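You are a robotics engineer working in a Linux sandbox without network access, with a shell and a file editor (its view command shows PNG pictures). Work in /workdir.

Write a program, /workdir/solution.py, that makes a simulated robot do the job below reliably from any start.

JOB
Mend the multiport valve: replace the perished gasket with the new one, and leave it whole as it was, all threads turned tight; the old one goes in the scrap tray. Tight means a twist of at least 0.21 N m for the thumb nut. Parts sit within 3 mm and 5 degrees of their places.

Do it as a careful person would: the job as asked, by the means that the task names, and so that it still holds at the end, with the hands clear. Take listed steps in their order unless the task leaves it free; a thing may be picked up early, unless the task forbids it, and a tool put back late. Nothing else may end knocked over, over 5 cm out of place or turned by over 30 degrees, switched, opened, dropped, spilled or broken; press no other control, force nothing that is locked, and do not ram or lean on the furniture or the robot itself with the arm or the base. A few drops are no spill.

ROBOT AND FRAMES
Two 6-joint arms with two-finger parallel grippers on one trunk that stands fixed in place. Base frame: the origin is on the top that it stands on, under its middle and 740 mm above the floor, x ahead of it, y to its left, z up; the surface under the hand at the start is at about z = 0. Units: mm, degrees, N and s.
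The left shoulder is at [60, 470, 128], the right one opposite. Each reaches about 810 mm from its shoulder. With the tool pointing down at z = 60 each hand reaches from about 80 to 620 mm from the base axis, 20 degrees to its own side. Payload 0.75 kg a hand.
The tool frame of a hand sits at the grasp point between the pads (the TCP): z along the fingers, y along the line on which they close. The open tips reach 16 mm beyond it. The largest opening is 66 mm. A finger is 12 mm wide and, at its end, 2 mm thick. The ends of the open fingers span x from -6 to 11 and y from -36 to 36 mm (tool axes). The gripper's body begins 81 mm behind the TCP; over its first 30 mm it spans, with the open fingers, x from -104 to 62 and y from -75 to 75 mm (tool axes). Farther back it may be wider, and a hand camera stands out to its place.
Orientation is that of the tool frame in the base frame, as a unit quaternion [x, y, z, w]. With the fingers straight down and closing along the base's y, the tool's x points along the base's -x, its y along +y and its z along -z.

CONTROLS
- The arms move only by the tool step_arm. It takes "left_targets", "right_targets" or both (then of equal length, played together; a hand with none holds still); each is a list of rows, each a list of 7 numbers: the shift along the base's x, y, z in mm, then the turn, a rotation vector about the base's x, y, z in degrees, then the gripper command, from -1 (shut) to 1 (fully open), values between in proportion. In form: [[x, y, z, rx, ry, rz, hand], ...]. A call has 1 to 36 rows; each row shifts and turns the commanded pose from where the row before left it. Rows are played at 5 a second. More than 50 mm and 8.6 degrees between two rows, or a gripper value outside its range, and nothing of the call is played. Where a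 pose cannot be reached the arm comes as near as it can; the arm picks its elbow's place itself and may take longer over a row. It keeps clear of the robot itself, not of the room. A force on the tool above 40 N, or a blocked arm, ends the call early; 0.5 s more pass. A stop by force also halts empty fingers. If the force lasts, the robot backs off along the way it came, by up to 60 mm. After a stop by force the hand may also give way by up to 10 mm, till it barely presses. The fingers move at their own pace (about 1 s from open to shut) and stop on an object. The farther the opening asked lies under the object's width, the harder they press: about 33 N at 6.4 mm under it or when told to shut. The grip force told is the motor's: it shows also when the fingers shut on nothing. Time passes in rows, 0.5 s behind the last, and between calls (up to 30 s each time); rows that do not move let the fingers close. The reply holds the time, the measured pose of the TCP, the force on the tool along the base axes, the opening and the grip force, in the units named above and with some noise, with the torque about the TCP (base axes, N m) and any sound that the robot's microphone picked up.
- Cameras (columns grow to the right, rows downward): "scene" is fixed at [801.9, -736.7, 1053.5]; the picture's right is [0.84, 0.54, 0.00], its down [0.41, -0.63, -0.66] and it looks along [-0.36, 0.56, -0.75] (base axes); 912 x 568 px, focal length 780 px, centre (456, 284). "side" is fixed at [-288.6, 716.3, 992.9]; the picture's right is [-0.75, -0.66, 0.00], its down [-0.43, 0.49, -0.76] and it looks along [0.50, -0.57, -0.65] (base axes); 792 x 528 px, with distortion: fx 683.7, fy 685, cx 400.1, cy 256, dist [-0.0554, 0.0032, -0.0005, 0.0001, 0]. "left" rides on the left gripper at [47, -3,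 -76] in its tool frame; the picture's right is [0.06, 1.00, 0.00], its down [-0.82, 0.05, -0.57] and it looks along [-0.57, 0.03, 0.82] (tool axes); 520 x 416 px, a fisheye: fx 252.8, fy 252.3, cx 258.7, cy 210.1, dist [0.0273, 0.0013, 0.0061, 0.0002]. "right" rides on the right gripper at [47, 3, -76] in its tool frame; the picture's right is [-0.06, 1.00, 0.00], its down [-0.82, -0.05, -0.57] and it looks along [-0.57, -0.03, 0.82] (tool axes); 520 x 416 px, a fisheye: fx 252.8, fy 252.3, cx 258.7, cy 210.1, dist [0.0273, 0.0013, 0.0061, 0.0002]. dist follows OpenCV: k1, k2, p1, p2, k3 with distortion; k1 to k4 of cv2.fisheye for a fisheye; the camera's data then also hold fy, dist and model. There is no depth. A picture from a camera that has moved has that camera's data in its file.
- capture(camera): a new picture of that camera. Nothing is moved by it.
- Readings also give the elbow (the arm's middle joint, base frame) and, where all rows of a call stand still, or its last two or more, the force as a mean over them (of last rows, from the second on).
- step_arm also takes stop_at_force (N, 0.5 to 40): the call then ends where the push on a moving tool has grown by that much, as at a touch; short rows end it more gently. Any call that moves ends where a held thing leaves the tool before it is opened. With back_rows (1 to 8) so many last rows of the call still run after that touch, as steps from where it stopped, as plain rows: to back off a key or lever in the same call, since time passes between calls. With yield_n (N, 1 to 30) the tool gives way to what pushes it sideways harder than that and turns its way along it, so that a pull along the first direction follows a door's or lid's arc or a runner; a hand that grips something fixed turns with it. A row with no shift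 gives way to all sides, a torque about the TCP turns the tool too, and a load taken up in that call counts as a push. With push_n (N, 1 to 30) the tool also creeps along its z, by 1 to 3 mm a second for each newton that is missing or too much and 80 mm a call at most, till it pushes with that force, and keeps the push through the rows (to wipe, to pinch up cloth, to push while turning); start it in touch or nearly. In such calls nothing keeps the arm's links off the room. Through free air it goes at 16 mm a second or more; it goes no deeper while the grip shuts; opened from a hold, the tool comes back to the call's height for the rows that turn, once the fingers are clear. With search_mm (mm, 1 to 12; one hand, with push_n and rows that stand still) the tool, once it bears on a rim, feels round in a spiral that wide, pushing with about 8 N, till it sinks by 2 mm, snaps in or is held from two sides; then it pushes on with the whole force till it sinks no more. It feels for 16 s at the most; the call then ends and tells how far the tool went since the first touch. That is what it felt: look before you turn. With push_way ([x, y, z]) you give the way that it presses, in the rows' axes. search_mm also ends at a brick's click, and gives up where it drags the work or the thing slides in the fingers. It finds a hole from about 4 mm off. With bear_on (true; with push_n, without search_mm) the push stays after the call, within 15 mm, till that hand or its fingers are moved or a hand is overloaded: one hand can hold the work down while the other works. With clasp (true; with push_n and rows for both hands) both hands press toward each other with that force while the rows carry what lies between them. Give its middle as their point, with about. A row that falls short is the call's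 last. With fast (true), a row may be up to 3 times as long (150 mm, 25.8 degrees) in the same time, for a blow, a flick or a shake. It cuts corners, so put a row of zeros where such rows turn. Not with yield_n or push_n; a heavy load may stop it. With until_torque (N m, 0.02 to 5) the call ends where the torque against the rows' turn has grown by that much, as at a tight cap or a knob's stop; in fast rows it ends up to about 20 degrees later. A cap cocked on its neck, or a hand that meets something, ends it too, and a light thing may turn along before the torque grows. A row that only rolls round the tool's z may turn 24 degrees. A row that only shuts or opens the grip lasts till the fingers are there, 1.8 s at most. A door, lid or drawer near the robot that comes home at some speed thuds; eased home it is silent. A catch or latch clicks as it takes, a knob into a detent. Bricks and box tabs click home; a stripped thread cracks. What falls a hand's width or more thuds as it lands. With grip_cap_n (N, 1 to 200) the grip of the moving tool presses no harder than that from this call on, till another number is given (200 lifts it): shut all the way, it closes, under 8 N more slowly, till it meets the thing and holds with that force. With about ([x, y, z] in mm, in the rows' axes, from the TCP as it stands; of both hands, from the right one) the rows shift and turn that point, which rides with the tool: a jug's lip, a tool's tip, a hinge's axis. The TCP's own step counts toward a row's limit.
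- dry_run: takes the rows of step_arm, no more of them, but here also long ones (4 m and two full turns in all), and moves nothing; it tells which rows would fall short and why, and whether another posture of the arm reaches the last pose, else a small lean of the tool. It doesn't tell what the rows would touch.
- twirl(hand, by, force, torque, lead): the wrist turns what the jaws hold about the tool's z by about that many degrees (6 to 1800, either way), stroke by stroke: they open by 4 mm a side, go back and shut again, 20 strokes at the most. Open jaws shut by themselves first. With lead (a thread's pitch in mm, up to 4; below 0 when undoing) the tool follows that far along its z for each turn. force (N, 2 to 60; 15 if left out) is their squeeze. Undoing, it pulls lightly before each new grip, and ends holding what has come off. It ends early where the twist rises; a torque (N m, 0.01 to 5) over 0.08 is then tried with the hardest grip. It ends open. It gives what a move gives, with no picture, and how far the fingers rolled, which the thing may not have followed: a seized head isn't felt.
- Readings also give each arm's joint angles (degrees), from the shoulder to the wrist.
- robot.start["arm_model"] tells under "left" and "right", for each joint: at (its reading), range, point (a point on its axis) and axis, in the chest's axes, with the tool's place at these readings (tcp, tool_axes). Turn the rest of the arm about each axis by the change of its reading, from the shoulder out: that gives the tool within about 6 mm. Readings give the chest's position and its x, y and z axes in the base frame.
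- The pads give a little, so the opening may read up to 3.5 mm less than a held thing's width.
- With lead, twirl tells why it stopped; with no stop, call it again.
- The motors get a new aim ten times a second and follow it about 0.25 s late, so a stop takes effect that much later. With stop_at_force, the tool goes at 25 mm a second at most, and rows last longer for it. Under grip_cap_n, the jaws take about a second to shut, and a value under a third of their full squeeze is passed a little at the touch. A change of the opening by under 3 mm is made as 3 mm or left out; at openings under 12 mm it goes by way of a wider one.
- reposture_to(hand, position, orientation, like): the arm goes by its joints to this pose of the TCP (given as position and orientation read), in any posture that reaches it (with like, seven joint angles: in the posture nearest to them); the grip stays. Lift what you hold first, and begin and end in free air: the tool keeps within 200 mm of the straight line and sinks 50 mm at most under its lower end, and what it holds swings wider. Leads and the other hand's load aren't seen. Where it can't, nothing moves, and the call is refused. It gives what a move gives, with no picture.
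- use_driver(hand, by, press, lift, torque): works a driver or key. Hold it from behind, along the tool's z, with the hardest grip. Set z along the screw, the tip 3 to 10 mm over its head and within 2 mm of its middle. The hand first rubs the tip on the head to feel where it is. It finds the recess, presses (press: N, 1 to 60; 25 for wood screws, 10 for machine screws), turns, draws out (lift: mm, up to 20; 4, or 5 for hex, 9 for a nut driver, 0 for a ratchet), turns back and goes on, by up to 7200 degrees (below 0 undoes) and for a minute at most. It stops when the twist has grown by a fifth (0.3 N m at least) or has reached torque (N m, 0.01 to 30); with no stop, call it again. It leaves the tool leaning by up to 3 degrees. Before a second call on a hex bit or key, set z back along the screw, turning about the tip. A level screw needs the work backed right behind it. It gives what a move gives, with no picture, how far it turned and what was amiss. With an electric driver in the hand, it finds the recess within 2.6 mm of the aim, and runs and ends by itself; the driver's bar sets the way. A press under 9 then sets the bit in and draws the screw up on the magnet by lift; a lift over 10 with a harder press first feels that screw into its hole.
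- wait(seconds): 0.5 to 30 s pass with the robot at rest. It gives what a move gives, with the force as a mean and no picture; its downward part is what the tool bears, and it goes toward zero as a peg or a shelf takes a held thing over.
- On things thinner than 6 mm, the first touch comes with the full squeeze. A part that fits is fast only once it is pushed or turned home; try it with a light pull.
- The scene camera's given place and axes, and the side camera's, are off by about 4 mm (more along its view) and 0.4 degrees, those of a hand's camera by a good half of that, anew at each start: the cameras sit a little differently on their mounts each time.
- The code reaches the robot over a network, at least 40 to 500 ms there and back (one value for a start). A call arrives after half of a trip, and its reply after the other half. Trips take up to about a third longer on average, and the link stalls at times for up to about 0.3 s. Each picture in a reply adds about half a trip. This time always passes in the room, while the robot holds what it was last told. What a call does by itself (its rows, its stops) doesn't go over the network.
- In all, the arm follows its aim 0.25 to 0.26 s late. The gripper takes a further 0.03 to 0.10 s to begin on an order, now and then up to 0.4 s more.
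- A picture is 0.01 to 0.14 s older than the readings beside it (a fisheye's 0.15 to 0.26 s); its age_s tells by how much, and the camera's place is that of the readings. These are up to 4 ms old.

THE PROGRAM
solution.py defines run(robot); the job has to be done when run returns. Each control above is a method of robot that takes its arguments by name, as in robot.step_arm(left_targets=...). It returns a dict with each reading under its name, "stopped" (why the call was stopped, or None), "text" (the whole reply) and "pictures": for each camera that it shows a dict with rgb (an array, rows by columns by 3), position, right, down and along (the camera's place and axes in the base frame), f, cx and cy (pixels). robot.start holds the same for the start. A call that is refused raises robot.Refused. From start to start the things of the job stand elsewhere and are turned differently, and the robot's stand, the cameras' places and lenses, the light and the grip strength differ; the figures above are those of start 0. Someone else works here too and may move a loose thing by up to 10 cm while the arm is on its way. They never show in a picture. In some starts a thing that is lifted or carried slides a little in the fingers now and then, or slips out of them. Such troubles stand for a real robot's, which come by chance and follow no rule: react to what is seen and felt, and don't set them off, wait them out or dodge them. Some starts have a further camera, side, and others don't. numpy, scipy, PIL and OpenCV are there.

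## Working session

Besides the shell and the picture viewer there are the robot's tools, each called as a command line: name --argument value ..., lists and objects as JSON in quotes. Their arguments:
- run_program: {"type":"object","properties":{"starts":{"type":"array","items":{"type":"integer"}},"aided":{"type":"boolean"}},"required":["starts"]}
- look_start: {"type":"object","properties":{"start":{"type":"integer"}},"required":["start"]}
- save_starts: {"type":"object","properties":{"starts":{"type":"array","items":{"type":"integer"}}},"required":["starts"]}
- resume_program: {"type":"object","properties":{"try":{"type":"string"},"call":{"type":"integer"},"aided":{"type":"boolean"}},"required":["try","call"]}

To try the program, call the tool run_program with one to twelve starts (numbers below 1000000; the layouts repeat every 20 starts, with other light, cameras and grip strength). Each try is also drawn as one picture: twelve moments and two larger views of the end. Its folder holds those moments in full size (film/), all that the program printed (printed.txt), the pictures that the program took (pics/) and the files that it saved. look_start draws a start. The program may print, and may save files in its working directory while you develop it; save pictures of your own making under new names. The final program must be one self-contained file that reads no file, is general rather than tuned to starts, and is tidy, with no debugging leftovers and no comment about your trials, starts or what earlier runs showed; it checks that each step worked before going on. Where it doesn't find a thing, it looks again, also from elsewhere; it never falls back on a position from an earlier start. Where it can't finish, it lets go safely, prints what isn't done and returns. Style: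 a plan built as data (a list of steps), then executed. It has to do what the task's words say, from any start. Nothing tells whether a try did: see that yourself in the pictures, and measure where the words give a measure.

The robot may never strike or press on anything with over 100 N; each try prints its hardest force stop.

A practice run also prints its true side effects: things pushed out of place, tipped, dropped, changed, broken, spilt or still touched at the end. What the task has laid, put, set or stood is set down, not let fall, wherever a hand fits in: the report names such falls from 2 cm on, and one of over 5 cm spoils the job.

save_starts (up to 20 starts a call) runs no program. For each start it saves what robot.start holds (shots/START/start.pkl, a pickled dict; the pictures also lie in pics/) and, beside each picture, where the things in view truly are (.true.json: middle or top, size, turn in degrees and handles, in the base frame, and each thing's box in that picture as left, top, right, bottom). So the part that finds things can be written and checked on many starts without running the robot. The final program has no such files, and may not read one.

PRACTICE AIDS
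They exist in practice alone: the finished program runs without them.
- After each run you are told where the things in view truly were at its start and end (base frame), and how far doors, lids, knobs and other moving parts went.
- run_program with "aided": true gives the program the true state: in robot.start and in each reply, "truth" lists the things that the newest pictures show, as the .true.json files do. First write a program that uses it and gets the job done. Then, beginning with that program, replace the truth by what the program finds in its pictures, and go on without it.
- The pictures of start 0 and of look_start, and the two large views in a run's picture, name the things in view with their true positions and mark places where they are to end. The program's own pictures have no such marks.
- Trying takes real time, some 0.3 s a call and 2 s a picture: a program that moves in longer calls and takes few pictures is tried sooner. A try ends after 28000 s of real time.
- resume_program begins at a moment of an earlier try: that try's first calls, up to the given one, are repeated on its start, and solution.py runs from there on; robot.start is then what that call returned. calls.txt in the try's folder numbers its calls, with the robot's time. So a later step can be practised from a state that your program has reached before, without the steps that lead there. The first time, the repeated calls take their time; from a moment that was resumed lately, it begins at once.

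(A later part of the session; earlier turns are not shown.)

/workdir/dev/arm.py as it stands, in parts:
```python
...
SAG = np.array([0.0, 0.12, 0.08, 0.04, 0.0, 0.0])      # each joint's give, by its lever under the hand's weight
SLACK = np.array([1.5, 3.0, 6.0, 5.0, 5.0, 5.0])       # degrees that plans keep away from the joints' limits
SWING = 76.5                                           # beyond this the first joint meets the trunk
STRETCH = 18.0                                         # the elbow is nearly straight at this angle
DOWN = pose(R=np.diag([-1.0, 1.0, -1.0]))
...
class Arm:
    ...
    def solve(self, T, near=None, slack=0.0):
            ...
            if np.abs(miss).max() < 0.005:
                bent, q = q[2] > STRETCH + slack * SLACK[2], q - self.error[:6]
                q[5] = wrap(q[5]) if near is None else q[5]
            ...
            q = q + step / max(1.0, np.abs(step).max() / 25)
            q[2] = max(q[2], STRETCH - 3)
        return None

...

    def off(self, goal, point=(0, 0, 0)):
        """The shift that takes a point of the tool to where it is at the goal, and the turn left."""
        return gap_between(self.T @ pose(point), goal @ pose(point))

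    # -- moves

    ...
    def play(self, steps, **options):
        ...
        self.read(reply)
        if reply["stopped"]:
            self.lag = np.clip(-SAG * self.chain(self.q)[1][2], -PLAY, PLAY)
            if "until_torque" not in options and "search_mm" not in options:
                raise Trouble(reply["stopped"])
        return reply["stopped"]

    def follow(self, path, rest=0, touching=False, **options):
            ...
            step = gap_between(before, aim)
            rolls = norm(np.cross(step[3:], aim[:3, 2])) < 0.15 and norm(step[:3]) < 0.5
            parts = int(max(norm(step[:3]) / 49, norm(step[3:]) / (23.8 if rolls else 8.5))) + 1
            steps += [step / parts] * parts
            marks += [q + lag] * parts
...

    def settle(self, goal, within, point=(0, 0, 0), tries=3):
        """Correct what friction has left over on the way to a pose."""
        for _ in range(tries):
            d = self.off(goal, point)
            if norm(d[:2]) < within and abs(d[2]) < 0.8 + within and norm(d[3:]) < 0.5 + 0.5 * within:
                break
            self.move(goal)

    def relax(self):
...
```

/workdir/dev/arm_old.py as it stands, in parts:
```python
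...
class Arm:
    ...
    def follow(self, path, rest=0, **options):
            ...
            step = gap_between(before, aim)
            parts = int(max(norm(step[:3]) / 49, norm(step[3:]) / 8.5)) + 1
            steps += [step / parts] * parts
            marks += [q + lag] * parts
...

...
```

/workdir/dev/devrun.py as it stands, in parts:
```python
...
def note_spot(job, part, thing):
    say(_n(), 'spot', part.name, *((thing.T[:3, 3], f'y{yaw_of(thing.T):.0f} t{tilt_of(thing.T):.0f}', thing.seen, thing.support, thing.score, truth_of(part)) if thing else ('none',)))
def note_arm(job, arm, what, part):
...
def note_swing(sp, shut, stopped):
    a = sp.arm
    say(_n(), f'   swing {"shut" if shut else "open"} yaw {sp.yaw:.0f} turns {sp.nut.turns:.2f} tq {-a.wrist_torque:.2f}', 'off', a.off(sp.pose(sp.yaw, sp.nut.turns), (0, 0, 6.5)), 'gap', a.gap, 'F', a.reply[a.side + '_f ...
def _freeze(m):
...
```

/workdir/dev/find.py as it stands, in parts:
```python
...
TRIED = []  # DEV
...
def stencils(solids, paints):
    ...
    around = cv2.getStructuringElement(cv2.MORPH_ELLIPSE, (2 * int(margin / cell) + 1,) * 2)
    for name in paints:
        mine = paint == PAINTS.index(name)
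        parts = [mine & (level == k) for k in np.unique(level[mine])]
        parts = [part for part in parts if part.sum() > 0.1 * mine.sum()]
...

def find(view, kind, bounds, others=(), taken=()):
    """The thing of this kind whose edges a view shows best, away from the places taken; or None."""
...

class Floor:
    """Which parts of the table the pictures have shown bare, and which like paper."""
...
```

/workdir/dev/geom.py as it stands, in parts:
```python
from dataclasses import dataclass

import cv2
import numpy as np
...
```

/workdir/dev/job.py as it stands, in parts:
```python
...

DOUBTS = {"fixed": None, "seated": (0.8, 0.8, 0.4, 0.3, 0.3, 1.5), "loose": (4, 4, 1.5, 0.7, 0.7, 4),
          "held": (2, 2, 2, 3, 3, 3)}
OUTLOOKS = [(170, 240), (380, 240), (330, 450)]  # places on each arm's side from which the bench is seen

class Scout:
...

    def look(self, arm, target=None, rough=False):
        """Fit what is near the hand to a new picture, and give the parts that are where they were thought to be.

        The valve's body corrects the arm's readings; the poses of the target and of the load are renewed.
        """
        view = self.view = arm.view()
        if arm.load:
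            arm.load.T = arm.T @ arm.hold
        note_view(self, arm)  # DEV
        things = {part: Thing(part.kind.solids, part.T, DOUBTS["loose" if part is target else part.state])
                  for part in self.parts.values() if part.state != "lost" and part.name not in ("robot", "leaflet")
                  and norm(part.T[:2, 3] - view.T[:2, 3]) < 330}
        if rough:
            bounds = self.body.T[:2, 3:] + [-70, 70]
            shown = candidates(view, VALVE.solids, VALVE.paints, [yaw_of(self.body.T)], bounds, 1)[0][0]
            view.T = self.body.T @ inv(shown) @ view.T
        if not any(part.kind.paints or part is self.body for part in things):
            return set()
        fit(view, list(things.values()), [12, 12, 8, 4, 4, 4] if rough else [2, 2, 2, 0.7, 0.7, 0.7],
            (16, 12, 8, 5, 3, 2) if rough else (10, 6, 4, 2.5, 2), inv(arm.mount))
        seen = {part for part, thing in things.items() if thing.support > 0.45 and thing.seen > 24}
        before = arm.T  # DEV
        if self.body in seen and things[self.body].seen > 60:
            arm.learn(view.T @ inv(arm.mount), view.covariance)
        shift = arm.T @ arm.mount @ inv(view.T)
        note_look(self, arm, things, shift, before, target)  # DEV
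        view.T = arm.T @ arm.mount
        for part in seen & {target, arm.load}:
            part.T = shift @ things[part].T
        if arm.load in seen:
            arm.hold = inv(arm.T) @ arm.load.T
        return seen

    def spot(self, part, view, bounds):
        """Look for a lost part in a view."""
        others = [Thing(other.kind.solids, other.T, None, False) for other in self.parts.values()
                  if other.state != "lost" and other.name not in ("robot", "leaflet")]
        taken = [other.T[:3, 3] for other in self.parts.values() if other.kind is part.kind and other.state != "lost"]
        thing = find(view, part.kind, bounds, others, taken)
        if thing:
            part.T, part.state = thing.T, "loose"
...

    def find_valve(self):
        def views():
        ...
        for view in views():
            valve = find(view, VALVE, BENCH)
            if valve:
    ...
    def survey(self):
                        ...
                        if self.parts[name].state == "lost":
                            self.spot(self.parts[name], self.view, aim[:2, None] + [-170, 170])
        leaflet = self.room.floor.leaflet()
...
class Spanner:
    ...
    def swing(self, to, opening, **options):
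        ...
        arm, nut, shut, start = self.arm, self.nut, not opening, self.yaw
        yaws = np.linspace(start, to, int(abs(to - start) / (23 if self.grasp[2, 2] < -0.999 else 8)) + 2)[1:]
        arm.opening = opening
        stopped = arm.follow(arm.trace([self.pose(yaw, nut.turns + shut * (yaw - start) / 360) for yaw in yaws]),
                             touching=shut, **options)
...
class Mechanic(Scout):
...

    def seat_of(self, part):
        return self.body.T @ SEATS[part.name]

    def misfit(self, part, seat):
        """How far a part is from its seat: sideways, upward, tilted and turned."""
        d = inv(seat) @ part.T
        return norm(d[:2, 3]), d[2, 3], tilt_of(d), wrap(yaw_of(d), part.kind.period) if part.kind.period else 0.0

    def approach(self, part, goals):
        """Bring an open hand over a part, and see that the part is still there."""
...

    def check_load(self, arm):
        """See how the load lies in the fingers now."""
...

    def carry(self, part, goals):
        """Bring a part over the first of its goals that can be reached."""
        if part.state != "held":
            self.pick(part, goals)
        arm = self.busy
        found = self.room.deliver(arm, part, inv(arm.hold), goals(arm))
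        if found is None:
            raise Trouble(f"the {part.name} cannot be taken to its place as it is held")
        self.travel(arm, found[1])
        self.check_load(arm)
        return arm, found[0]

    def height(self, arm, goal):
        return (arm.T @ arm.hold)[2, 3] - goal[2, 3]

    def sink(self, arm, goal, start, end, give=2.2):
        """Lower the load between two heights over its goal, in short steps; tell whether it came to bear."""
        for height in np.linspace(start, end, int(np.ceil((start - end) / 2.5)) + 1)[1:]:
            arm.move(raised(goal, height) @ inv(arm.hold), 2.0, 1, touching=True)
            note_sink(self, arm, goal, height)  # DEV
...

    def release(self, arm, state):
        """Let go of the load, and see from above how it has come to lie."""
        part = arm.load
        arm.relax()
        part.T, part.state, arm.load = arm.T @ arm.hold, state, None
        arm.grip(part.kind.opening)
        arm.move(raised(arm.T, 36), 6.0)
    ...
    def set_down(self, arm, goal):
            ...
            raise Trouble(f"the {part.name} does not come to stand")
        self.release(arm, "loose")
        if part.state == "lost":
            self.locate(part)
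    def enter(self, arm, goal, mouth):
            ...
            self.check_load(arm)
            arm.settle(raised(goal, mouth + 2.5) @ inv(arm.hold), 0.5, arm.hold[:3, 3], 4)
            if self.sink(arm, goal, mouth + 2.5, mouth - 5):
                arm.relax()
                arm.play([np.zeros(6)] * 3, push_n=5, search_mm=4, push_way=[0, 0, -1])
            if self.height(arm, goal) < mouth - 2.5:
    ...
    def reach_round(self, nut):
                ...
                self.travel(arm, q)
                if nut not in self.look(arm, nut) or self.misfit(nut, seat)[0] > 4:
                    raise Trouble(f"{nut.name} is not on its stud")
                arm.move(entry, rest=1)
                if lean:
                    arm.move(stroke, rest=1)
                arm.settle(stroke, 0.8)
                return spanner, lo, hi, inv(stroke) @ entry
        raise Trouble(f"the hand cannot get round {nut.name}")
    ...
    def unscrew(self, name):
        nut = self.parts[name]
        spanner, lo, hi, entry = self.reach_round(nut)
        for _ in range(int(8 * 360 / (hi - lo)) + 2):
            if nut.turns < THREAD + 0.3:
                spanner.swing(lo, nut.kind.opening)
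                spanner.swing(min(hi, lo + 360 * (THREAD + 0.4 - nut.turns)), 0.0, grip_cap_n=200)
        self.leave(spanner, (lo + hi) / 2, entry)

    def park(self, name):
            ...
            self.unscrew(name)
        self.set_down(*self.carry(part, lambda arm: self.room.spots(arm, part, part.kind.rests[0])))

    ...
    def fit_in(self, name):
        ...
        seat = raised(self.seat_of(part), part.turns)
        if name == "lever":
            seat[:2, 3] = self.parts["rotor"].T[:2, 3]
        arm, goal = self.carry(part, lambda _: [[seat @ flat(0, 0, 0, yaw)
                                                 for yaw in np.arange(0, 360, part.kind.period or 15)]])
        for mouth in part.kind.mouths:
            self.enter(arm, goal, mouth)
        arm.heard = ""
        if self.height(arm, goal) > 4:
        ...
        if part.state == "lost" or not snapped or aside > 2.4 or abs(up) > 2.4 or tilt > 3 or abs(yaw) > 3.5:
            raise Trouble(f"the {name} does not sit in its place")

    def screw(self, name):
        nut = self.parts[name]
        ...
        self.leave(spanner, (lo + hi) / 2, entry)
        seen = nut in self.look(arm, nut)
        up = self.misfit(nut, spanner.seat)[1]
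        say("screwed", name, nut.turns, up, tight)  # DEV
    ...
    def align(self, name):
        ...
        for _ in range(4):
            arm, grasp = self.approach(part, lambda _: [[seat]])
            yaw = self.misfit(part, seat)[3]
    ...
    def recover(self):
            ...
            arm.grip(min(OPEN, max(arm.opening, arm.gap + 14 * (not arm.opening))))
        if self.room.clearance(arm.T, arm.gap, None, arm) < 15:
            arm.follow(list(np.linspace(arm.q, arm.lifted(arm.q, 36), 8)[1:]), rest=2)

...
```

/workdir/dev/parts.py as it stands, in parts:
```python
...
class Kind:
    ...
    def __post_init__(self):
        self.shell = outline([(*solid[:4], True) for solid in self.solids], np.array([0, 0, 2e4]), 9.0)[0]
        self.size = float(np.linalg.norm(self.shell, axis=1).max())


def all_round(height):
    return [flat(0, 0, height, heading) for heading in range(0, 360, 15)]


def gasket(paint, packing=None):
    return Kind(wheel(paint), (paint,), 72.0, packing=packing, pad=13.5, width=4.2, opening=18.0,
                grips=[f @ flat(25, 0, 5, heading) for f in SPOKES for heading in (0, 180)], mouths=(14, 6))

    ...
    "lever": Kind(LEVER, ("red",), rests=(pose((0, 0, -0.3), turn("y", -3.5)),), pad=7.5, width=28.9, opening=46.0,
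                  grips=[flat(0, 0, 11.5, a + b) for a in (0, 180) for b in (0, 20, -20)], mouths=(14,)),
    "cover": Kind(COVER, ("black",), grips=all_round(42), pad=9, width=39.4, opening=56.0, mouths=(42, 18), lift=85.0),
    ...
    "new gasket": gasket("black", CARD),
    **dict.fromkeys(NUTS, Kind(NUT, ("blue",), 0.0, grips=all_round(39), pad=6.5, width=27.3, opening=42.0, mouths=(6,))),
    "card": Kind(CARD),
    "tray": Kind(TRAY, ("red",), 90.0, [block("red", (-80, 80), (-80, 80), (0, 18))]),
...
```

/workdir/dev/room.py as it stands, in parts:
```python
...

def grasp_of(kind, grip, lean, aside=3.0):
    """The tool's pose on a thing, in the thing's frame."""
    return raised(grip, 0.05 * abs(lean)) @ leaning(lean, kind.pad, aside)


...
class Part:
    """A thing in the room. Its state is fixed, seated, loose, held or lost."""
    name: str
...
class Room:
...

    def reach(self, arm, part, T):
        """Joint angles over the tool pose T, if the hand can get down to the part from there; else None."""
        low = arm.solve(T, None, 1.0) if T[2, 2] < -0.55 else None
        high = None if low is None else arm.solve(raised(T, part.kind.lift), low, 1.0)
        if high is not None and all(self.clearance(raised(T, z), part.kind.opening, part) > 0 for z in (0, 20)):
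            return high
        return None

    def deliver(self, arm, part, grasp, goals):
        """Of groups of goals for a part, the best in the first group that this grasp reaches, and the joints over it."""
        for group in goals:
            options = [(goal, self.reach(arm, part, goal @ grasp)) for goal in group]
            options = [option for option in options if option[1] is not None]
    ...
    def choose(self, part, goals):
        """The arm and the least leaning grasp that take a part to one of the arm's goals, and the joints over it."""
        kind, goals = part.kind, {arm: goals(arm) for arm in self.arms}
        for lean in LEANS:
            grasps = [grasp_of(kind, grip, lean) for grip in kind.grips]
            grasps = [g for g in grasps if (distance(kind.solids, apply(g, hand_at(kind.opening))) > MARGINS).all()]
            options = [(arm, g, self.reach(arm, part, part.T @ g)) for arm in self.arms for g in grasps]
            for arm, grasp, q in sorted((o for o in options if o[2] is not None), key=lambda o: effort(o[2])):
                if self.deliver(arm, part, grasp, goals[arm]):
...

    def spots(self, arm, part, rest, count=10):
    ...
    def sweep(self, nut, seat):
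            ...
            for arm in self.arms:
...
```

```bash
cd /workdir/dev && cp job.py job_v1.py && cp room.py room_v1.py && python3 - <<'E'
def sub(f, pairs):
    s = open(f).read()
    for a, b in pairs:
        assert s.count(a) == 1, (f, a, s.count(a))
        s = s.replace(a, b)
    open(f, 'w').write(s)
sub('arm.py', [
("SLACK = np.array([1.5, 3.0, 6.0, 5.0, 5.0, 5.0]) ", "SLACK = np.array([1.5, 3.0, 6.0, 5.0, 5.0, 5.0]) "),
("STRETCH = 18.0                                         # the elbow is nearly straight at this angle",
 "STRETCH = 26.0                                         # the elbow is too straight for fine work under this angle"),
("bent, q = q[2] > STRETCH + slack * SLACK[2], q - self.error[:6]", "bent, q = q[2] > STRETCH + 16 * slack, q - self.error[:6]"),
("q[2] = max(q[2], STRETCH - 3)", "q[2] = max(q[2], STRETCH - 10)"),
("""            rolls = norm(np.cross(step[3:], aim[:3, 2])) < 0.15 and norm(step[:3]) < 0.5
            parts = int(max(norm(step[:3]) / 49, norm(step[3:]) / (23.8 if rolls else 8.5))) + 1
""", """            parts = int(max(norm(step[:3]) / 49, norm(step[3:]) / 8.5)) + 1
"""),
("""        if reply["stopped"]:
            self.lag = np.clip(-SAG * self.chain(self.q)[1][2], -PLAY, PLAY)
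            if "until_torque" not in options and "search_mm" not in options:
                raise Trouble(reply["stopped"])
""", """        if reply["stopped"] or "push_n" in options:
            self.lag = np.clip(-SAG * self.chain(self.q)[1][2], -PLAY, PLAY)
            if "until_torque" not in options and "push_n" not in options:
                raise Trouble(reply["stopped"])
"""),
("""    def settle(self, goal, within, point=(0, 0, 0), tries=3):
        \"\"\"Correct what friction has left over on the way to a pose.\"\"\"
        for _ in range(tries):
            d = self.off(goal, point)
            if norm(d[:2]) < within and abs(d[2]) < 0.8 + within and norm(d[3:]) < 0.5 + 0.5 * within:
                break
            self.move(goal)
""", """    def settle(self, goal, aside, up, point=(0, 0, 0)):
        \"\"\"Correct what friction has left over on the way to a pose, till a point of the tool is this near to it.\"\"\"
        for _ in range(4):
            d = gap_between(self.T @ pose(point), goal @ pose(point))
            if norm(d[:2]) < aside and abs(d[2]) < up and norm(d[3:]) < 0.5 + 0.5 * aside:
                break
            self.move(goal)

    def press(self, force, rows, **options):
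        self.play([np.zeros(6)] * rows, push_n=force, push_way=[0, 0, -1], **options)
"""),
("""    def off(self, goal, point=(0, 0, 0)):
        \"\"\"The shift that takes a point of the tool to where it is at the goal, and the turn left.\"\"\"
        return gap_between(self.T @ pose(point), goal @ pose(point))

""", ""),
])
sub('devrun.py', [("a.off(sp.pose(sp.yaw, sp.nut.turns), (0, 0, 6.5))", "gap_between(a.T @ pose((0, 0, 6.5)), sp.pose(sp.yaw, sp.nut.turns) @ pose((0, 0, 6.5)))")])
sub('parts.py', [
("grips=[f @ flat(25, 0, 5, heading)", "grips=[f @ flat(25, 0, 6, heading)"),
("grips=[flat(0, 0, 11.5, a + b)", "grips=[flat(0, 0, 12.5, a + b)"),
("""    **dict.fromkeys(NUTS, Kind(NUT, ("blue",), 0.0, grips=all_round(39), pad=6.5, width=27.3, opening=42.0, mouths=(6,))),
""", """    **dict.fromkeys(NUTS, Kind(NUT, ("blue", "brass"), 0.0, grips=all_round(39), pad=6.5, width=27.3, opening=42.0,
                               rests=(np.eye(4), pose((0, 0, 8.9), turn("y", 80.4)), pose((0, 0, 46), turn("y", 180))),
                               mouths=(6,))),
"""),
])
sub('find.py', [
("""    for name in paints:
        mine = paint == PAINTS.index(name)
""", """    paints = [name for name in paints if (paint == PAINTS.index(name)).any()]
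    for name in paints:
        mine = paint == PAINTS.index(name)
"""),
])
s = open('find.py').read()
a, b = s.index("def find("), s.index("class Floor")
s = s[:a] + '''def guesses(view, kind, bounds, level=0.0, count=3):
    """The poses, with their scores, at which a thing of this kind may lie on a level."""
    found = []
    for rest in kind.rests:
        period = kind.period if abs(rest[2, 2]) > 0.999 else 360
        solids = placed(kind.sketch or kind.solids, raised(rest, level))
        found += [(T @ raised(rest, level), score)
                  for T, score in candidates(view, solids, kind.paints, np.arange(0, period or 1, 9.0), bounds, count)]
    return [guess for guess in found if guess[1] > 0.17]


def find(view, kind, guessed, others=(), taken=()):
    """Of the guesses, the thing whose edges a view shows best, away from the places taken; or None."""
    found = []
    for T, score in guessed:
        height = apply(T, kind.shell)[:, 2].min()
        doubt = [7, 7, 2, 1, 1, 6] if height < 20 else [7, 7, 5, 5, 5, 6]
        thing = Thing(kind.solids, T, doubt, pivot=kind.middle(T))
        packing = [Thing(kind.packing, flat(*T[:2, 3]), None, False)] if kind.packing and 6 < height < 20 else []
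        fit(view, [thing, *others, *packing], None, (10, 6, 4, 2.5, 2))
        thing.score = score  # DEV
        TRIED.append(thing)  # DEV
        if thing.seen >= 20 and thing.support > 0.5 and all(norm((thing.T - place)[:3, 3]) > 18 for place in taken):
            found.append((thing.support + 0.5 * score, thing))
    return max(found, key=lambda pair: pair[0])[1] if found else None


''' + s[b:]
open('find.py', 'w').write(s)
sub('parts.py', [
("""        self.size = float(np.linalg.norm(self.shell, axis=1).max())
""", """        self.size = float(np.linalg.norm(self.shell, axis=1).max())

    def middle(self, T):
        \"\"\"The base's axes at the middle of a thing that has the pose T, in the thing's frame.\"\"\"
        return pose((0, 0, self.shell[:, 2].mean()), T[:3, :3].T)
"""),
])
sub('room.py', [
('''def grasp_of(kind, grip, lean, aside=3.0):
    """The tool's pose on a thing, in the thing's frame."""
    return raised(grip, 0.05 * abs(lean)) @ leaning(lean, kind.pad, aside)
''', '''def grasps(kind, T, lean):
    """The tool's poses, leant this far from the vertical, on a thing that has the pose T; in the thing's frame."""
    hand, found = hand_at(kind.opening), []
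    for grip in kind.grips:
        up = (T @ grip)[2, :3]
        slant = np.degrees(np.arctan2(up[0], up[2])) if up[2] < 0.9 else 0.0
        tool = T @ grip @ leaning(slant + lean, kind.pad, 3.0)
        rise = max(0.05 * abs(lean), 2.5 - apply(tool, hand)[:, 2].min())
        grasp = inv(T) @ raised(tool, rise)
        if (up[2] > 0.9 or abs(up[1]) < 0.2) and rise < 6 and (distance(kind.solids, apply(grasp, hand)) > MARGINS).all():
            found.append(grasp)
    return found
'''),
('''    def reach(self, arm, part, T):
        """Joint angles over the tool pose T, if the hand can get down to the part from there; else None."""
        low = arm.solve(T, None, 1.0) if T[2, 2] < -0.55 else None
        high = None if low is None else arm.solve(raised(T, part.kind.lift), low, 1.0)
        if high is not None and all(self.clearance(raised(T, z), part.kind.opening, part) > 0 for z in (0, 20)):
            return high
        return None

    def deliver(self, arm, part, grasp, goals):
''', '''    def reach(self, arm, part, T, slack=1.0):
        """Joint angles over the tool pose T, if the hand can get down to the part from there; else None."""
        low = arm.solve(T, None, slack) if T[2, 2] < -0.55 else None
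        high = None if low is None else arm.solve(raised(T, part.kind.lift), low, slack - 0.3)
        if high is None or min(self.clearance(raised(T, z), part.kind.opening, part) for z in (0, 20)) < 5 * (slack - 1):
            return None
        return high

    def deliver(self, arm, part, grasp, goals, slack=1.0):
'''),
("self.reach(arm, part, goal @ grasp))", "self.reach(arm, part, goal @ grasp, slack))"),
('''        kind, goals = part.kind, {arm: goals(arm) for arm in self.arms}
        for lean in LEANS:
            grasps = [grasp_of(kind, grip, lean) for grip in kind.grips]
            grasps = [g for g in grasps if (distance(kind.solids, apply(g, hand_at(kind.opening))) > MARGINS).all()]
            options = [(arm, g, self.reach(arm, part, part.T @ g)) for arm in self.arms for g in grasps]
''', '''        goals = {arm: goals(arm) for arm in self.arms}
        for lean in LEANS:
            options = [(arm, grasp, self.reach(arm, part, part.T @ grasp))
                       for grasp in grasps(part.kind, part.T, lean) for arm in self.arms]
'''),
("grasp = grasp_of(nut.kind, nut.kind.grips[0], lean, 0.0)", "grasp = nut.kind.grips[0] @ leaning(lean, nut.kind.pad)"),
("q = arm.solve(raised(T, THREAD), q, 0.7)", "q = arm.solve(raised(T, THREAD), q, 0.9)"),
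("Its state is fixed, seated, loose, held or lost.", "Its state is fixed, seated, loose, astray, held or lost."),
])
E
cat t28.py t29.py
```

```text
from t22 import *
from room import *
np.set_printoptions(suppress=True, precision=0, linewidth=200)
def setup(s):
    st=pickle.load(open(f'/workdir/shots/{s}/start.pkl','rb')); tr=truth(s)
    class R: start=st
    arms=[Arm(R,x) for x in('left','right')]; room=Room(arms); P=room.parts; V=tr['valve']
    P['body'].T,P['body'].state=V,'fixed'
    for n in SEATS: P[n].T,P[n].state=V@SEATS[n],'seated'
    for n,k in (('new gasket','gasket'),('tray','tray'),('leaflet','leaflet'),('card','card')): P[n].T,P[n].state=tr[k],'loose'
    room.floor.bare[:]=1
    return arms,room,P,V
def desc(arm,T): return f'{arm.side[0]} h{heading(T):.0f} l{180-tilt_of(T):.0f}'
if __name__=='__main__':
  for s in map(int,sys.argv[1:]):
    arms,room,P,V=setup(s); out=[]; print('start',s,V[:2,3])
    def carry(n,goals,state):
        t=time.time(); c=room.choose(P[n],goals)
        if not c: out.append(f'{n}: NONE'); return
        arm,g,q=c; goal,q2=room.deliver(arm,P[n],g,goals(arm))
        arm.q=q; arm.load,arm.hold,P[n].state=P[n],inv(g),'held'; path=room.route(arm,q2); arm.load=None
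        out.append(f'{n}: {desc(arm,P[n].T@g)}->{goal[:2,3]} {len(path)}r {time.time()-t:.1f}s'); P[n].T,P[n].state=goal,state
    park=lambda n: carry(n,lambda a:room.spots(a,P[n],P[n].kind.rests[0]),'loose')
    seat=lambda n: carry(n,lambda a:[[raised(V@SEATS[n],6*(n in NUTS))@flat(0,0,0,y) for y in np.arange(0,360,P[n].kind.period or 15)]],'seated')
    park('lever')
    for n in NUTS:
        t=time.time(); sw=room.sweep(P[n],V@SEATS[n]); out.append(f'[{desc(sw[0],sw[1])} {sw[2]} {time.time()-t:.1f}s]' if sw else '[NONE]'); P[n].T=raised(P[n].T,6); park(n)
    park('cover'); park('rotor'); print('  ',' | '.join(out)); out=[]
    carry('old gasket',lambda a:[[flat(*P['tray'].T[:2,3],4,y) for y in range(0,360,15)]],'loose')
    for n in ['new gasket','rotor','cover',*NUTS,'lever']: seat(n)
    print('  ',' | '.join(out))
from t28 import *
import room as RM
old=Room.route
def route(self,arm,goal):
    try: return old(self,arm,goal)
    except Trouble:
        print('FAIL',arm.load.name,arm.q,goal,[self.clearance(arm.true(q),arm.gap,None,arm) for q in (arm.q,goal)])
        for up in (0,10,26):
            c=[arm.q,arm.lifted(arm.q,up),arm.lifted(goal,up),goal]
            print(up,[[round(self.clearance(arm.true(a+(b-a)*t),arm.gap,None,arm)) for t in np.linspace(0,1,8)] for a,b in zip(c,c[1:])], arm.true(c[2])[:3,3])
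        return []
Room.route=route
src=open('t28.py').read().split("if __name__=='__main__':")[1]
exec('if 1:'+src)
```

```bash
cd /workdir/dev && cat > ed.py <<'E'
def sub(f, pairs):
    s = open(f).read()
    for a, b in pairs:
        assert s.count(a) == 1, (f, a, s.count(a))
        s = s.replace(a, b)
    open(f, 'w').write(s)
def swap(f, first, until, new):
    s = open(f).read(); assert s.count(first) == 1, (first, s.count(first))
    a = s.index(first); b = s.index(until, a + 1)
    open(f, 'w').write(s[:a] + new + s[b:])
E
python3 - <<'E'
from ed import *
swap('job.py', 'DOUBTS = {', 'OUTLOOKS =', '''DOUBTS = {"fixed": None, "seated": (0.8, 0.8, 0.4, 0.3, 0.3, 1.5), "loose": (4, 4, 1.5, 0.7, 0.7, 4),
          "astray": (4, 4, 4, 4, 4, 4), "held": (2.5, 1, 2.5, 2, 4, 2)}
''')
swap('job.py', '    def look(self', '    def find_valve', '''    def look(self, arm, target=None, rough=False):
        """Fit what is near the hand to a new picture, and give the parts that are where they were thought to be.

        The valve's body corrects the arm's readings; the poses of the target and of the load are renewed.
        """
        view = self.view = arm.view()
        if arm.load:
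            arm.load.T = arm.T @ arm.hold
        note_view(self, arm)  # DEV
        things = {part: Thing(part.kind.solids, part.T, DOUBTS[part.state],
                              pivot=inv(arm.hold) @ pose((0, 0, part.kind.pad)) if part is arm.load else part.kind.middle(part.T))
                  for part in self.parts.values() if part.state != "lost" and part.name not in ("robot", "leaflet")
                  and norm(part.T[:2, 3] - view.T[:2, 3]) < 330}
        if not any(thing.edges for thing in things.values()):
            return set()
        doubt, reaches = [2, 2, 2, 0.7, 0.7, 0.7], (10, 6, 4, 2.5, 2)
        if rough:
            bounds = self.body.T[:2, 3:] + [-70, 70]
            shown = candidates(view, VALVE.solids, VALVE.paints, [yaw_of(self.body.T)], bounds, 1)[0][0]
            view.T = self.body.T @ inv(shown) @ view.T
            doubt, reaches = [12, 12, 8, 4, 4, 4], (16, 12, 8, 5, 3, 2)
        fit(view, list(things.values()), doubt, reaches, inv(arm.mount))
        for part in things.keys() & {target, arm.load}:
            if things[part].support < 0.7:
                wide = Thing(part.kind.solids, part.T, 3 * things[part].doubt, pivot=things[part].pivot)
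                others = [Thing(other.solids, other.T, None, False) for other in things.values() if other is not things[part]]
                fit(view, [wide, *others], None, (30, 22, 16, 10, 6, 4, 2.5, 2))
                say("wide", part.name, things[part].support, wide.support)  # DEV
                things[part] = wide if wide.support > things[part].support + 0.1 else things[part]
        seen = {part for part, thing in things.items() if thing.support > 0.42 and thing.seen > 15}
        before = arm.T  # DEV
        if self.body in seen and things[self.body].seen > 60:
            arm.learn(view.T @ inv(arm.mount), view.covariance)
        shift = arm.T @ arm.mount @ inv(view.T)
        note_look(self, arm, things, shift, before, target)  # DEV
        view.T = arm.T @ arm.mount
        for part in seen & {target, arm.load}:
            part.T = shift @ things[part].T
        if arm.load in seen:
            arm.hold = inv(arm.T) @ arm.load.T
        return seen

    def seat_of(self, part):
        return self.body.T @ SEATS[part.name]

    def misfit(self, part, seat):
        """How far a part is from its seat: sideways, upward, tilted and turned."""
        d = inv(seat) @ part.T
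        return norm(d[:2, 3]), d[2, 3], tilt_of(d), wrap(yaw_of(d), part.kind.period) if part.kind.period else 0.0

    def spot(self, part, aim):
        """Look in the last picture for a lost part round a place: on the table, on the valve and in its seat."""
        view, kind, known = self.view, part.kind, self.room.standing() + [arm.load for arm in self.arms if arm.load]
        guessed = guesses(view, kind, aim[:2, None] + [-170, 170], 12.0 if part.name == "new gasket" else 0.0)
        if part.name == "new gasket":
            guessed += [(raised(T, -12), score) for T, score in guessed]
        if part.name in SEATS and norm(part.T[:2, 3] - self.body.T[:2, 3]) < 200:
            seat = raised(self.seat_of(part), part.turns)
            guessed += [(seat, 0.5), (pose(seat[:3, 3], part.T[:3, :3]), 0.5)]
            for level in {seat[2, 3] + 12, 107 if self.parts["cover"].state == "seated" else 80}:
                guessed += guesses(view, kind, self.body.T[:2, 3:] + [-90, 90], level, 2)
        others = [Thing(other.kind.solids, other.T, None, False) for other in known if other.name not in ("robot", "leaflet")]
        thing = find(view, kind, guessed, others, [other.T for other in known if other.kind is kind])
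        note_spot(self, part, thing)  # DEV
        if thing:
            part.T, part.state = thing.T, "astray" if thing.T[2, 3] > 15 or tilt_of(thing.T) > 15 else "loose"
            if part.name == "new gasket" and 6 < part.T[2, 3] < 20:
                self.parts["card"].T, self.parts["card"].state = flat(*part.T[:2, 3]), "fixed"
        return thing is not None

    def locate(self, part):
        """Look for a lost part round where it was last, then all over the bench."""
        last = part.T[:3, 3] * [1, 1, 0]
        aims = [last] + [last + polar(110, angle) for angle in (45, 135, 225, 315)]
        aims += [np.array([x, side * y, 0.0]) for side in (1, -1) for x, y in OUTLOOKS]
        for aim in aims:
            arms = [arm for arm in self.arms if arm.load] or sorted(self.arms, key=lambda a: norm(aim - a.shoulder))
            for arm in arms:
                if self.visit(arm, aim, 240):
                    self.look(arm)
                    if self.spot(part, aim):
                        return
                    break
        raise Trouble(f"the {part.name} is not to be found")

''')
sub('job.py', [
("valve = find(view, VALVE, BENCH)", "valve = find(view, VALVE, guesses(view, VALVE, BENCH))"),
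("self.spot(self.parts[name], self.view, aim[:2, None] + [-170, 170])", "self.spot(self.parts[name], aim)"),
("""        yaws = np.linspace(start, to, int(abs(to - start) / (23 if self.grasp[2, 2] < -0.999 else 8)) + 2)[1:]
        arm.opening = opening
""", """        yaws = np.linspace(start, to, int(abs(to - start) / 8) + 2)[1:]
        if shut and arm.opening:
            arm.settle(self.pose(start, nut.turns), 2.0, 3.0)
        arm.opening = opening
"""),
])
swap('job.py', '''    def seat_of(self, part):
        return self.body.T @ SEATS[part.name]

    def misfit(self, part, seat):
        """How far a part is from its seat: sideways, upward, tilted and turned."""
        d = inv(seat) @ part.T
        return norm(d[:2, 3]), d[2, 3], tilt_of(d), wrap(yaw_of(d), part.kind.period) if part.kind.period else 0.0

    def approach''', '    def check_load', '''    def approach(self, part, ways):
        """Bring an open hand over a part, and see that the part is still there.

        The grasp is to serve for the first of the ways that can be gone; each gives an arm's goals for the part.
        """
        for _ in range(5):
            if part.state == "lost":
                self.locate(part)
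            choice = next(filter(None, (self.room.choose(part, goals) for goals in ways)), None)
            if choice is None:
                raise Trouble(f"no grasp takes the {part.name} to its place")
            arm, grasp, q = choice
            arm.opening, was = part.kind.opening, part.T
            self.travel(arm, q)
            if part not in self.look(arm, part):
                part.state = "lost"
            elif norm(twist(inv(was) @ part.T)) < 10:
                return arm, grasp
        raise Trouble(f"the {part.name} does not stay in sight")

    def take(self, arm, part, grasp):
        """Go down to a part and shut the fingers on it."""
        arm.move(raised(part.T @ grasp, 2), rest=1)
        arm.settle(part.T @ grasp, 0.9, 1.3)
        arm.relax()
        arm.grip(0.0)
        note_arm(self, arm, "took", part)  # DEV
        if not 0.8 * part.kind.width - 1 < arm.gap < 1.05 * part.kind.width + 1.3:
            raise Trouble(f"the fingers missed the {part.name}")
        arm.load, arm.hold, part.state = part, inv(arm.T) @ part.T, "held"

    def pick(self, part, ways):
        """Take a part and lift it, with a pull that grows by steps till it comes away."""
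        arm, grasp = self.approach(part, ways)
        state = part.state
        self.take(arm, part, grasp)
        low = arm.T
        for pull in (6, 11, 16, 22):
            arm.move(raised(low, pull), 3.0, 1, touching=True)
            if arm.T[2, 3] - low[2, 3] > 3.5:
                arm.move(raised(low, part.kind.lift), 5.0)
                return self.check_load(arm)
        self.release(arm, state)
        if part.name in NUTS:
            part.state, part.turns = "seated", THREAD - 0.8
        raise Trouble(f"the {part.name} does not come away")

''')
swap('job.py', '    def carry(self', '    def height', '''    def carry(self, part, goals):
        """Bring a part over one of its goals; where no grasp serves for that, by way of the table."""
        ways = [goals] + [partial(self.room.spots, part, rest) for rest in part.kind.rests[:2]]
        for _ in range(4):
            if part.state != "held":
                self.pick(part, ways)
            arm = self.busy
            options = ((way, self.room.deliver(arm, part, inv(arm.hold), way(arm), 0.3)) for way in ways)
            way, found = next((option for option in options if option[1]), (None, None))
            if found is None:
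                break
            self.travel(arm, found[1])
            self.check_load(arm)
            if way is goals:
                return arm, found[0]
            self.set_down(arm, found[0])
        raise Trouble(f"the {part.name} cannot be taken to its place")

''')
sub('job.py', [
('''    def release(self, arm, state):
        """Let go of the load, and see from above how it has come to lie."""
        part = arm.load
        arm.relax()
        part.T, part.state, arm.load = arm.T @ arm.hold, state, None
''', '''    def release(self, arm, state="loose"):
        """Let go of the load, and see from above how it has come to lie."""
        part = arm.load
        arm.relax()
        part.T, part.state, arm.load = arm.T @ arm.hold, state, None
'''),
('''        self.release(arm, "loose")
''', '''        self.release(arm, "loose" if tilt_of(goal) < 15 else "astray")
'''),
("arm.settle(raised(goal, mouth + 2.5) @ inv(arm.hold), 0.5, arm.hold[:3, 3], 4)", "arm.settle(raised(goal, mouth + 2.5) @ inv(arm.hold), 0.5, 1.3, arm.hold[:3, 3])"),
("arm.play([np.zeros(6)] * 3, push_n=5, search_mm=4, push_way=[0, 0, -1])", "arm.press(5, 3, search_mm=4)"),
('''                if nut not in self.look(arm, nut) or self.misfit(nut, seat)[0] > 4:
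''', '''                if nut not in self.look(arm, nut) or self.misfit(nut, seat)[0] > 4:
                    nut.state = "lost"
'''),
('''                arm.settle(stroke, 0.8)
''', ''),
('''            if nut.turns < THREAD + 0.3:
                spanner.swing(lo, nut.kind.opening)
                spanner.swing(min(hi, lo + 360 * (THREAD + 0.4 - nut.turns)), 0.0, grip_cap_n=200)
''', '''            if nut.turns < THREAD + 0.35:
                spanner.swing(lo, nut.kind.opening)
                spanner.swing(min(hi, lo + 360 * (THREAD + 0.5 - nut.turns)), 0.0, grip_cap_n=200)
'''),
("self.carry(part, lambda arm: self.room.spots(arm, part, part.kind.rests[0]))", "self.carry(part, partial(self.room.spots, part, part.kind.rests[0]))"),
('''        if name == "lever":
            for depth in (4, 5.5, 7, 8.5):
                if "snap" not in arm.heard:
                    arm.move(raised(goal, -depth) @ inv(arm.hold), 2.0, touching=True)
        snapped = name != "lever" or "snap" in arm.heard
        self.release(arm, "seated")
''', '''        for force in (10, 18, 26):
            if name == "lever" and "snap" not in arm.heard:
                arm.press(force, 14)
                note_sink(self, arm, goal, force)  # DEV
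        snapped = name != "lever" or "snap" in arm.heard
        self.release(arm)
'''),
('''            raise Trouble(f"the {name} does not sit in its place")
''', '''            raise Trouble(f"the {name} does not sit in its place")
        part.T, part.state = seat @ flat(0, 0, 0, yaw_of(inv(seat) @ part.T)), "seated"
'''),
('''        nut = self.parts[name]
        spanner, lo, hi, entry = self.reach_round(nut)
        arm, tight = spanner.arm, False
''', '''        nut = self.parts[name]
        if nut.state != "seated":
            self.fit_in(name)
        spanner, lo, hi, entry = self.reach_round(nut)
        arm, tight = spanner.arm, False
'''),
('''        seen = nut in self.look(arm, nut)
''', '''        nut.state = "loose"
        seen = nut in self.look(arm, nut)
        nut.state = "seated"
'''),
("self.approach(part, lambda _: [[seat]])", "self.approach(part, [lambda _: [[seat]]])"),
('''        if self.room.clearance(arm.T, arm.gap, None, arm) < 15:
''', '''        if arm.T[2, 3] < 230:
'''),
])
sub('room.py', [("def spots(self, arm, part, rest, count=10):", "def spots(self, part, rest, arm, count=10):")])
sub('geom.py', [("from dataclasses import dataclass\n", "from dataclasses import dataclass\nfrom functools import partial\n")])
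sub('t28.py', [("room.spots(a,P[n],P[n].kind.rests[0])", "room.spots(P[n],P[n].kind.rests[0],a)"), ("room.deliver(arm,P[n],g,goals(arm))", "room.deliver(arm,P[n],g,goals(arm),0.3)")])
sub('devrun.py', [("truth_of(part)) if thing", "truth_of(part, thing.T)) if thing")])
E
(python3 t29.py 0 1 2 3 4 > /tmp/a0 2>&1 & python3 t29.py 6 11 13 15 7 > /tmp/a1 2>&1; wait); cat /tmp/a0 /tmp/a1 | cut -c1-520
```

```text
start 0 [290.   0.]
   lever: r h20 l0->[ 153. -227.] 12r 0.3s | [r h-0 l12 (350, 480) 0.7s] | nut 1: l h150 l8->[196. 203.] 29r 0.5s | [l h-0 l0 (130, 460) 0.2s] | nut 2: l h-60 l0->[165. 147.] 7r 0.3s | [r h-0 l0 (260, 590) 0.2s] | nut 3: r h60 l0->[ 245. -185.] 7r 0.3s | cover: l h-165 l8->[311. 403.] 21r 0.5s | rotor: l h-60 l0->[452. 319.] 15r 0.4s
   old gasket: r h36 l0->[ 392. -216.] 13r 0.4s | new gasket: l h-52 l0->[290.   0.] 12r 0.2s | rotor: l h-15 l0->[290.   0.] 13r 0.2s | cover: l h-30 l8->[290.   0.] 20r 0.3s | nut 1: l h-60 l8->[374.   0.] 22r 1.4s | nut 2: l h-75 l0->[255.  76.] 7r 0.4s | nut 3: r h60 l0->[255. -76.] 9r 0.5s | lever: r h65 l4->[290.   0.] 13r 0.1s
start 1 [140.  50.]
   lever: l h20 l8->[337. 426.] 19r 0.2s | [r h-0 l0 (270, 600) 0.4s] | nut 1: l h-75 l0->[299. 175.] 8r 0.3s | [l h-0 l28 (320, 430) 0.3s] | nut 2: l h-15 l15->[319. 114.] 12r 0.4s | [r h-0 l36 (120, 210) 1.3s] | nut 3: r h-0 l22->[ 242. -114.] 10r 0.5s | cover: l h15 l8->[537. 420.] 22r 0.6s | rotor: l h15 l8->[376. 520.] 22r 0.4s
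   old gasket: r h-0 l15->[ 129. -236.] 15r 0.4s | new gasket: l h-29 l8->[140.  50.] 11r 0.3s | rotor: l h15 l8->[140.  50.] 21r 0.4s | cover: l h15 l8->[140.  50.] 21r 0.4s | nut 1: l h-45 l0->[224.  50.] 8r 0.5s | nut 2: l h-60 l15->[105. 126.] 13r 0.8s | nut 3: r h60 l22->[105. -26.] 9r 1.2s | lever: l h-25 l5->[140.  50.] 19r 0.1s
start 2 [140.   0.]
   lever: l h-20 l15->[286. 190.] 13r 0.2s | [l h-0 l0 (130, 450) 0.3s] | nut 1: l h-75 l0->[310.  84.] 7r 0.4s | [l h-0 l36 (320, 430) 0.4s] | nut 2: l h-15 l22->[214. 167.] 9r 0.2s | [r h-0 l36 (290, 400) 0.4s] | nut 3: r h15 l22->[ 299. -101.] 12r 0.3s | cover: l h-15 l15->[359. 355.] 18r 0.3s | rotor: l h-15 l15->[554. 392.] 23r 0.5s
   old gasket: r h-0 l8->[ 131. -189.] 13r 0.3s | new gasket: l h-82 l8->[140.   0.] 16r 0.2s | rotor: l h-15 l15->[140.   0.] 23r 0.5s | cover: l h-15 l15->[140.   0.] 18r 0.5s | nut 1: l h-60 l0->[224.   0.] 7r 0.4s | nut 2: l h-60 l22->[105.  76.] 10r 1.7s | nut 3: r h60 l22->[105. -76.] 13r 1.4s | lever: l h-45 l12->[140.   0.] 14r 0.2s
start 3 [240.   0.]
   lever: r h20 l0->[ 372. -189.] 13r 0.3s | [r h-0 l0 (260, 580) 0.4s] | nut 1: r h180 l0->[ 414. -116.] 17r 0.3s | [l h-0 l0 (130, 450) 0.3s] | nut 2: l h-75 l0->[205. 185.] 7r 0.3s | [r h-0 l0 (270, 590) 0.3s] | nut 3: r h75 l0->[ 153. -185.] 7r 0.3s | cover: r h75 l0->[ 495. -401.] 16r 0.4s | rotor: r h75 l0->[ 319. -497.] 18r 0.3s
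   old gasket: r h36 l0->[ 236. -319.] 13r 0.3s | new gasket: l h-29 l0->[240.   0.] 12r 0.2s | rotor: r h-0 l0->[240.   0.] 18r 0.1s | cover: r h15 l0->[240.   0.] 16r 0.2s | nut 1: r h45 l0->[324.   0.] 7r 0.4s | nut 2: l h-60 l0->[205.  76.] 9r 0.4s | nut 3: r h75 l0->[205. -76.] 7r 0.4s | lever: r h45 l4->[240.   0.] 13r 0.1s
start 4 [190.   0.]
   lever: r h20 l0->[ 406. -270.] 16r 0.3s | [r h-0 l0 (260, 590) 0.3s] | nut 1: l h-60 l0->[283. 163.] 8r 0.4s | [l h-0 l12 (300, 450) 0.2s] | nut 2: l h-45 l8->[349. 113.] 12r 0.2s | [r h-0 l12 (270, 420) 0.2s] | nut 3: r h45 l8->[ 268. -350.] 11r 0.2s | cover: l h-75 l0->[353. 408.] 18r 0.4s | rotor: l h-75 l0->[355. 231.] 13r 0.4s
   old gasket: r h108 l0->[ 169. -233.] 12r 0.3s | new gasket: l h-63 l0->[190.   0.] 12r 0.1s | rotor: l h-45 l0->[190.   0.] 13r 0.1s | cover: l h-15 l0->[190.   0.] 16r 0.1s | nut 1: l h-60 l0->[274.   0.] 8r 0.4s | nut 2: l h-45 l8->[155.  76.] 13r 0.9s | nut 3: r h30 l8->[155. -76.] 10r 0.8s | lever: r h20 l4->[190.   0.] 15r 0.1s
start 6 [240.  50.]
   lever: l h-20 l0->[524. 346.] 18r 0.4s | [l h-0 l0 (140, 470) 0.3s] | nut 1: l h-60 l0->[402. 162.] 7r 0.4s | [l h-0 l0 (130, 460) 0.3s] | nut 2: l h-60 l0->[212. 235.] 7r 0.4s | [r h-0 l0 (270, 600) 0.5s] | nut 3: r h75 l0->[395. -99.] 11r 0.6s | cover: r h-75 l15->[ 408. -377.] 18r 1.2s | rotor: l h-60 l0->[297. 507.] 17r 0.3s
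   old gasket: r h36 l0->[ 200. -208.] 13r 0.4s | new gasket: l h-10 l0->[240.  50.] 13r 0.2s | rotor: l h15 l0->[240.  50.] 16r 0.1s | cover: r h15 l15->[240.  50.] 17r 0.6s | nut 1: l h-45 l0->[324.  50.] 7r 0.4s | nut 2: l h-60 l0->[205. 126.] 7r 0.5s | nut 3: r h45 l0->[205. -26.] 11r 0.4s | lever: l h-20 l4->[240.  50.] 18r 0.1s
start 11 [290. -50.]
   lever: r h20 l0->[ 169. -256.] 13r 0.2s | [r h-0 l0 (250, 580) 0.2s] | nut 1: r h60 l0->[ 268. -283.] 10r 0.3s | [l h-0 l0 (130, 460) 0.3s] | nut 2: l h-60 l0->[414. 116.] 9r 0.4s | [r h-0 l0 (260, 580) 0.2s] | nut 3: r h60 l0->[ 153. -185.] 7r 0.3s | cover: r h60 l0->[ 320. -470.] 17r 0.3s | rotor: r h60 l0->[ 510. -374.] 16r 0.3s
   old gasket: r h36 l0->[ 407. -218.] 12r 0.4s | new gasket: l h-68 l0->[290. -50.] 12r 0.1s | rotor: r h15 l0->[290. -50.] 16r 0.2s | cover: r h-0 l0->[290. -50.] 16r 0.2s | nut 1: r h45 l0->[374. -50.] 10r 0.4s | nut 2: l h-45 l0->[255.  26.] 9r 0.4s | nut 3: r h75 l0->[ 255. -126.] 7r 0.4s | lever: r h65 l4->[290. -50.] 14r 0.1s
start 13 [240. -50.]
   lever: r h20 l0->[ 516. -322.] 17r 0.3s | [r h-0 l0 (250, 580) 0.2s] | nut 1: r h60 l0->[ 402. -162.] 7r 0.3s | [l h-0 l0 (120, 450) 0.3s] | nut 2: l h-75 l0->[394.  98.] 11r 0.4s | [r h-0 l0 (260, 590) 0.2s] | nut 3: r h60 l0->[ 140. -223.] 7r 0.3s | cover: r h60 l0->[ 460. -470.] 17r 0.3s | rotor: l h165 l8->[134. 242.] 20r 0.5s
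   old gasket: r h72 l0->[ 276. -277.] 12r 0.4s | new gasket: l h-43 l0->[240. -50.] 11r 0.2s | rotor: l h-75 l8->[240. -50.] 20r 0.3s | cover: r h-0 l0->[240. -50.] 17r 0.2s | nut 1: r h45 l0->[324. -50.] 7r 0.6s | nut 2: l h-45 l0->[205.  26.] 11r 0.4s | nut 3: r h75 l0->[ 205. -126.] 7r 0.4s | lever: r h20 l4->[240. -50.] 17r 0.1s
start 15 [190. -50.]
   lever: r h20 l0->[ 466. -361.] 17r 0.2s | [r h-0 l0 (260, 590) 0.3s] | nut 1: r h60 l0->[ 368. -128.] 7r 0.3s | [l h-0 l12 (320, 430) 0.1s] | nut 2: l h-15 l8->[354.  66.] 11r 0.2s | [r h-0 l0 (270, 600) 0.2s] | nut 3: r h75 l0->[ 328. -173.] 12r 0.3s | cover: l h60 l8->[402. 359.] 20r 0.5s | rotor: r h75 l0->[ 360. -486.] 19r 0.3s
   old gasket: r h72 l0->[ 259. -288.] 12r 0.4s | new gasket: l h-60 l0->[190. -50.] 12r 0.1s | rotor: r h-0 l0->[190. -50.] 17r 0.2s | cover: l h-15 l8->[190. -50.] 19r 0.3s | nut 1: r h45 l0->[274. -50.] 7r 0.4s | nut 2: l h-60 l8->[155.  26.] 12r 0.4s | nut 3: r h45 l0->[ 155. -126.] 12r 0.5s | lever: r h20 l4->[190. -50.] 16r 0.1s
start 7 [290.   0.]
   lever: l h-20 l0->[160. 209.] 13r 0.2s | [r h-0 l12 (350, 480) 0.9s] | nut 1: l h150 l8->[432. 135.] 23r 0.4s | [l h-0 l0 (130, 460) 0.2s] | nut 2: l h-60 l0->[245. 185.] 7r 0.3s | [r h-0 l0 (260, 590) 0.2s] | nut 3: r h60 l0->[ 165. -147.] 7r 0.3s | cover: l h-165 l8->[320. 456.] 27r 0.4s | rotor: l h-60 l0->[499. 447.] 23r 0.6s
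   old gasket: r h36 l0->[ 303. -261.] 13r 0.4s | new gasket: l h-47 l0->[290.   0.] 11r 0.2s | rotor: l h-0 l0->[290.   0.] 21r 0.3s | cover: l h-0 l8->[290.   0.] 26r 0.3s | nut 1: l h-45 l8->[374.   0.] 16r 1.3s | nut 2: l h-60 l0->[255.  76.] 9r 0.4s | nut 3: r h75 l0->[255. -76.] 7r 0.4s | lever: l h-65 l4->[290.   0.] 13r 0.1s
```

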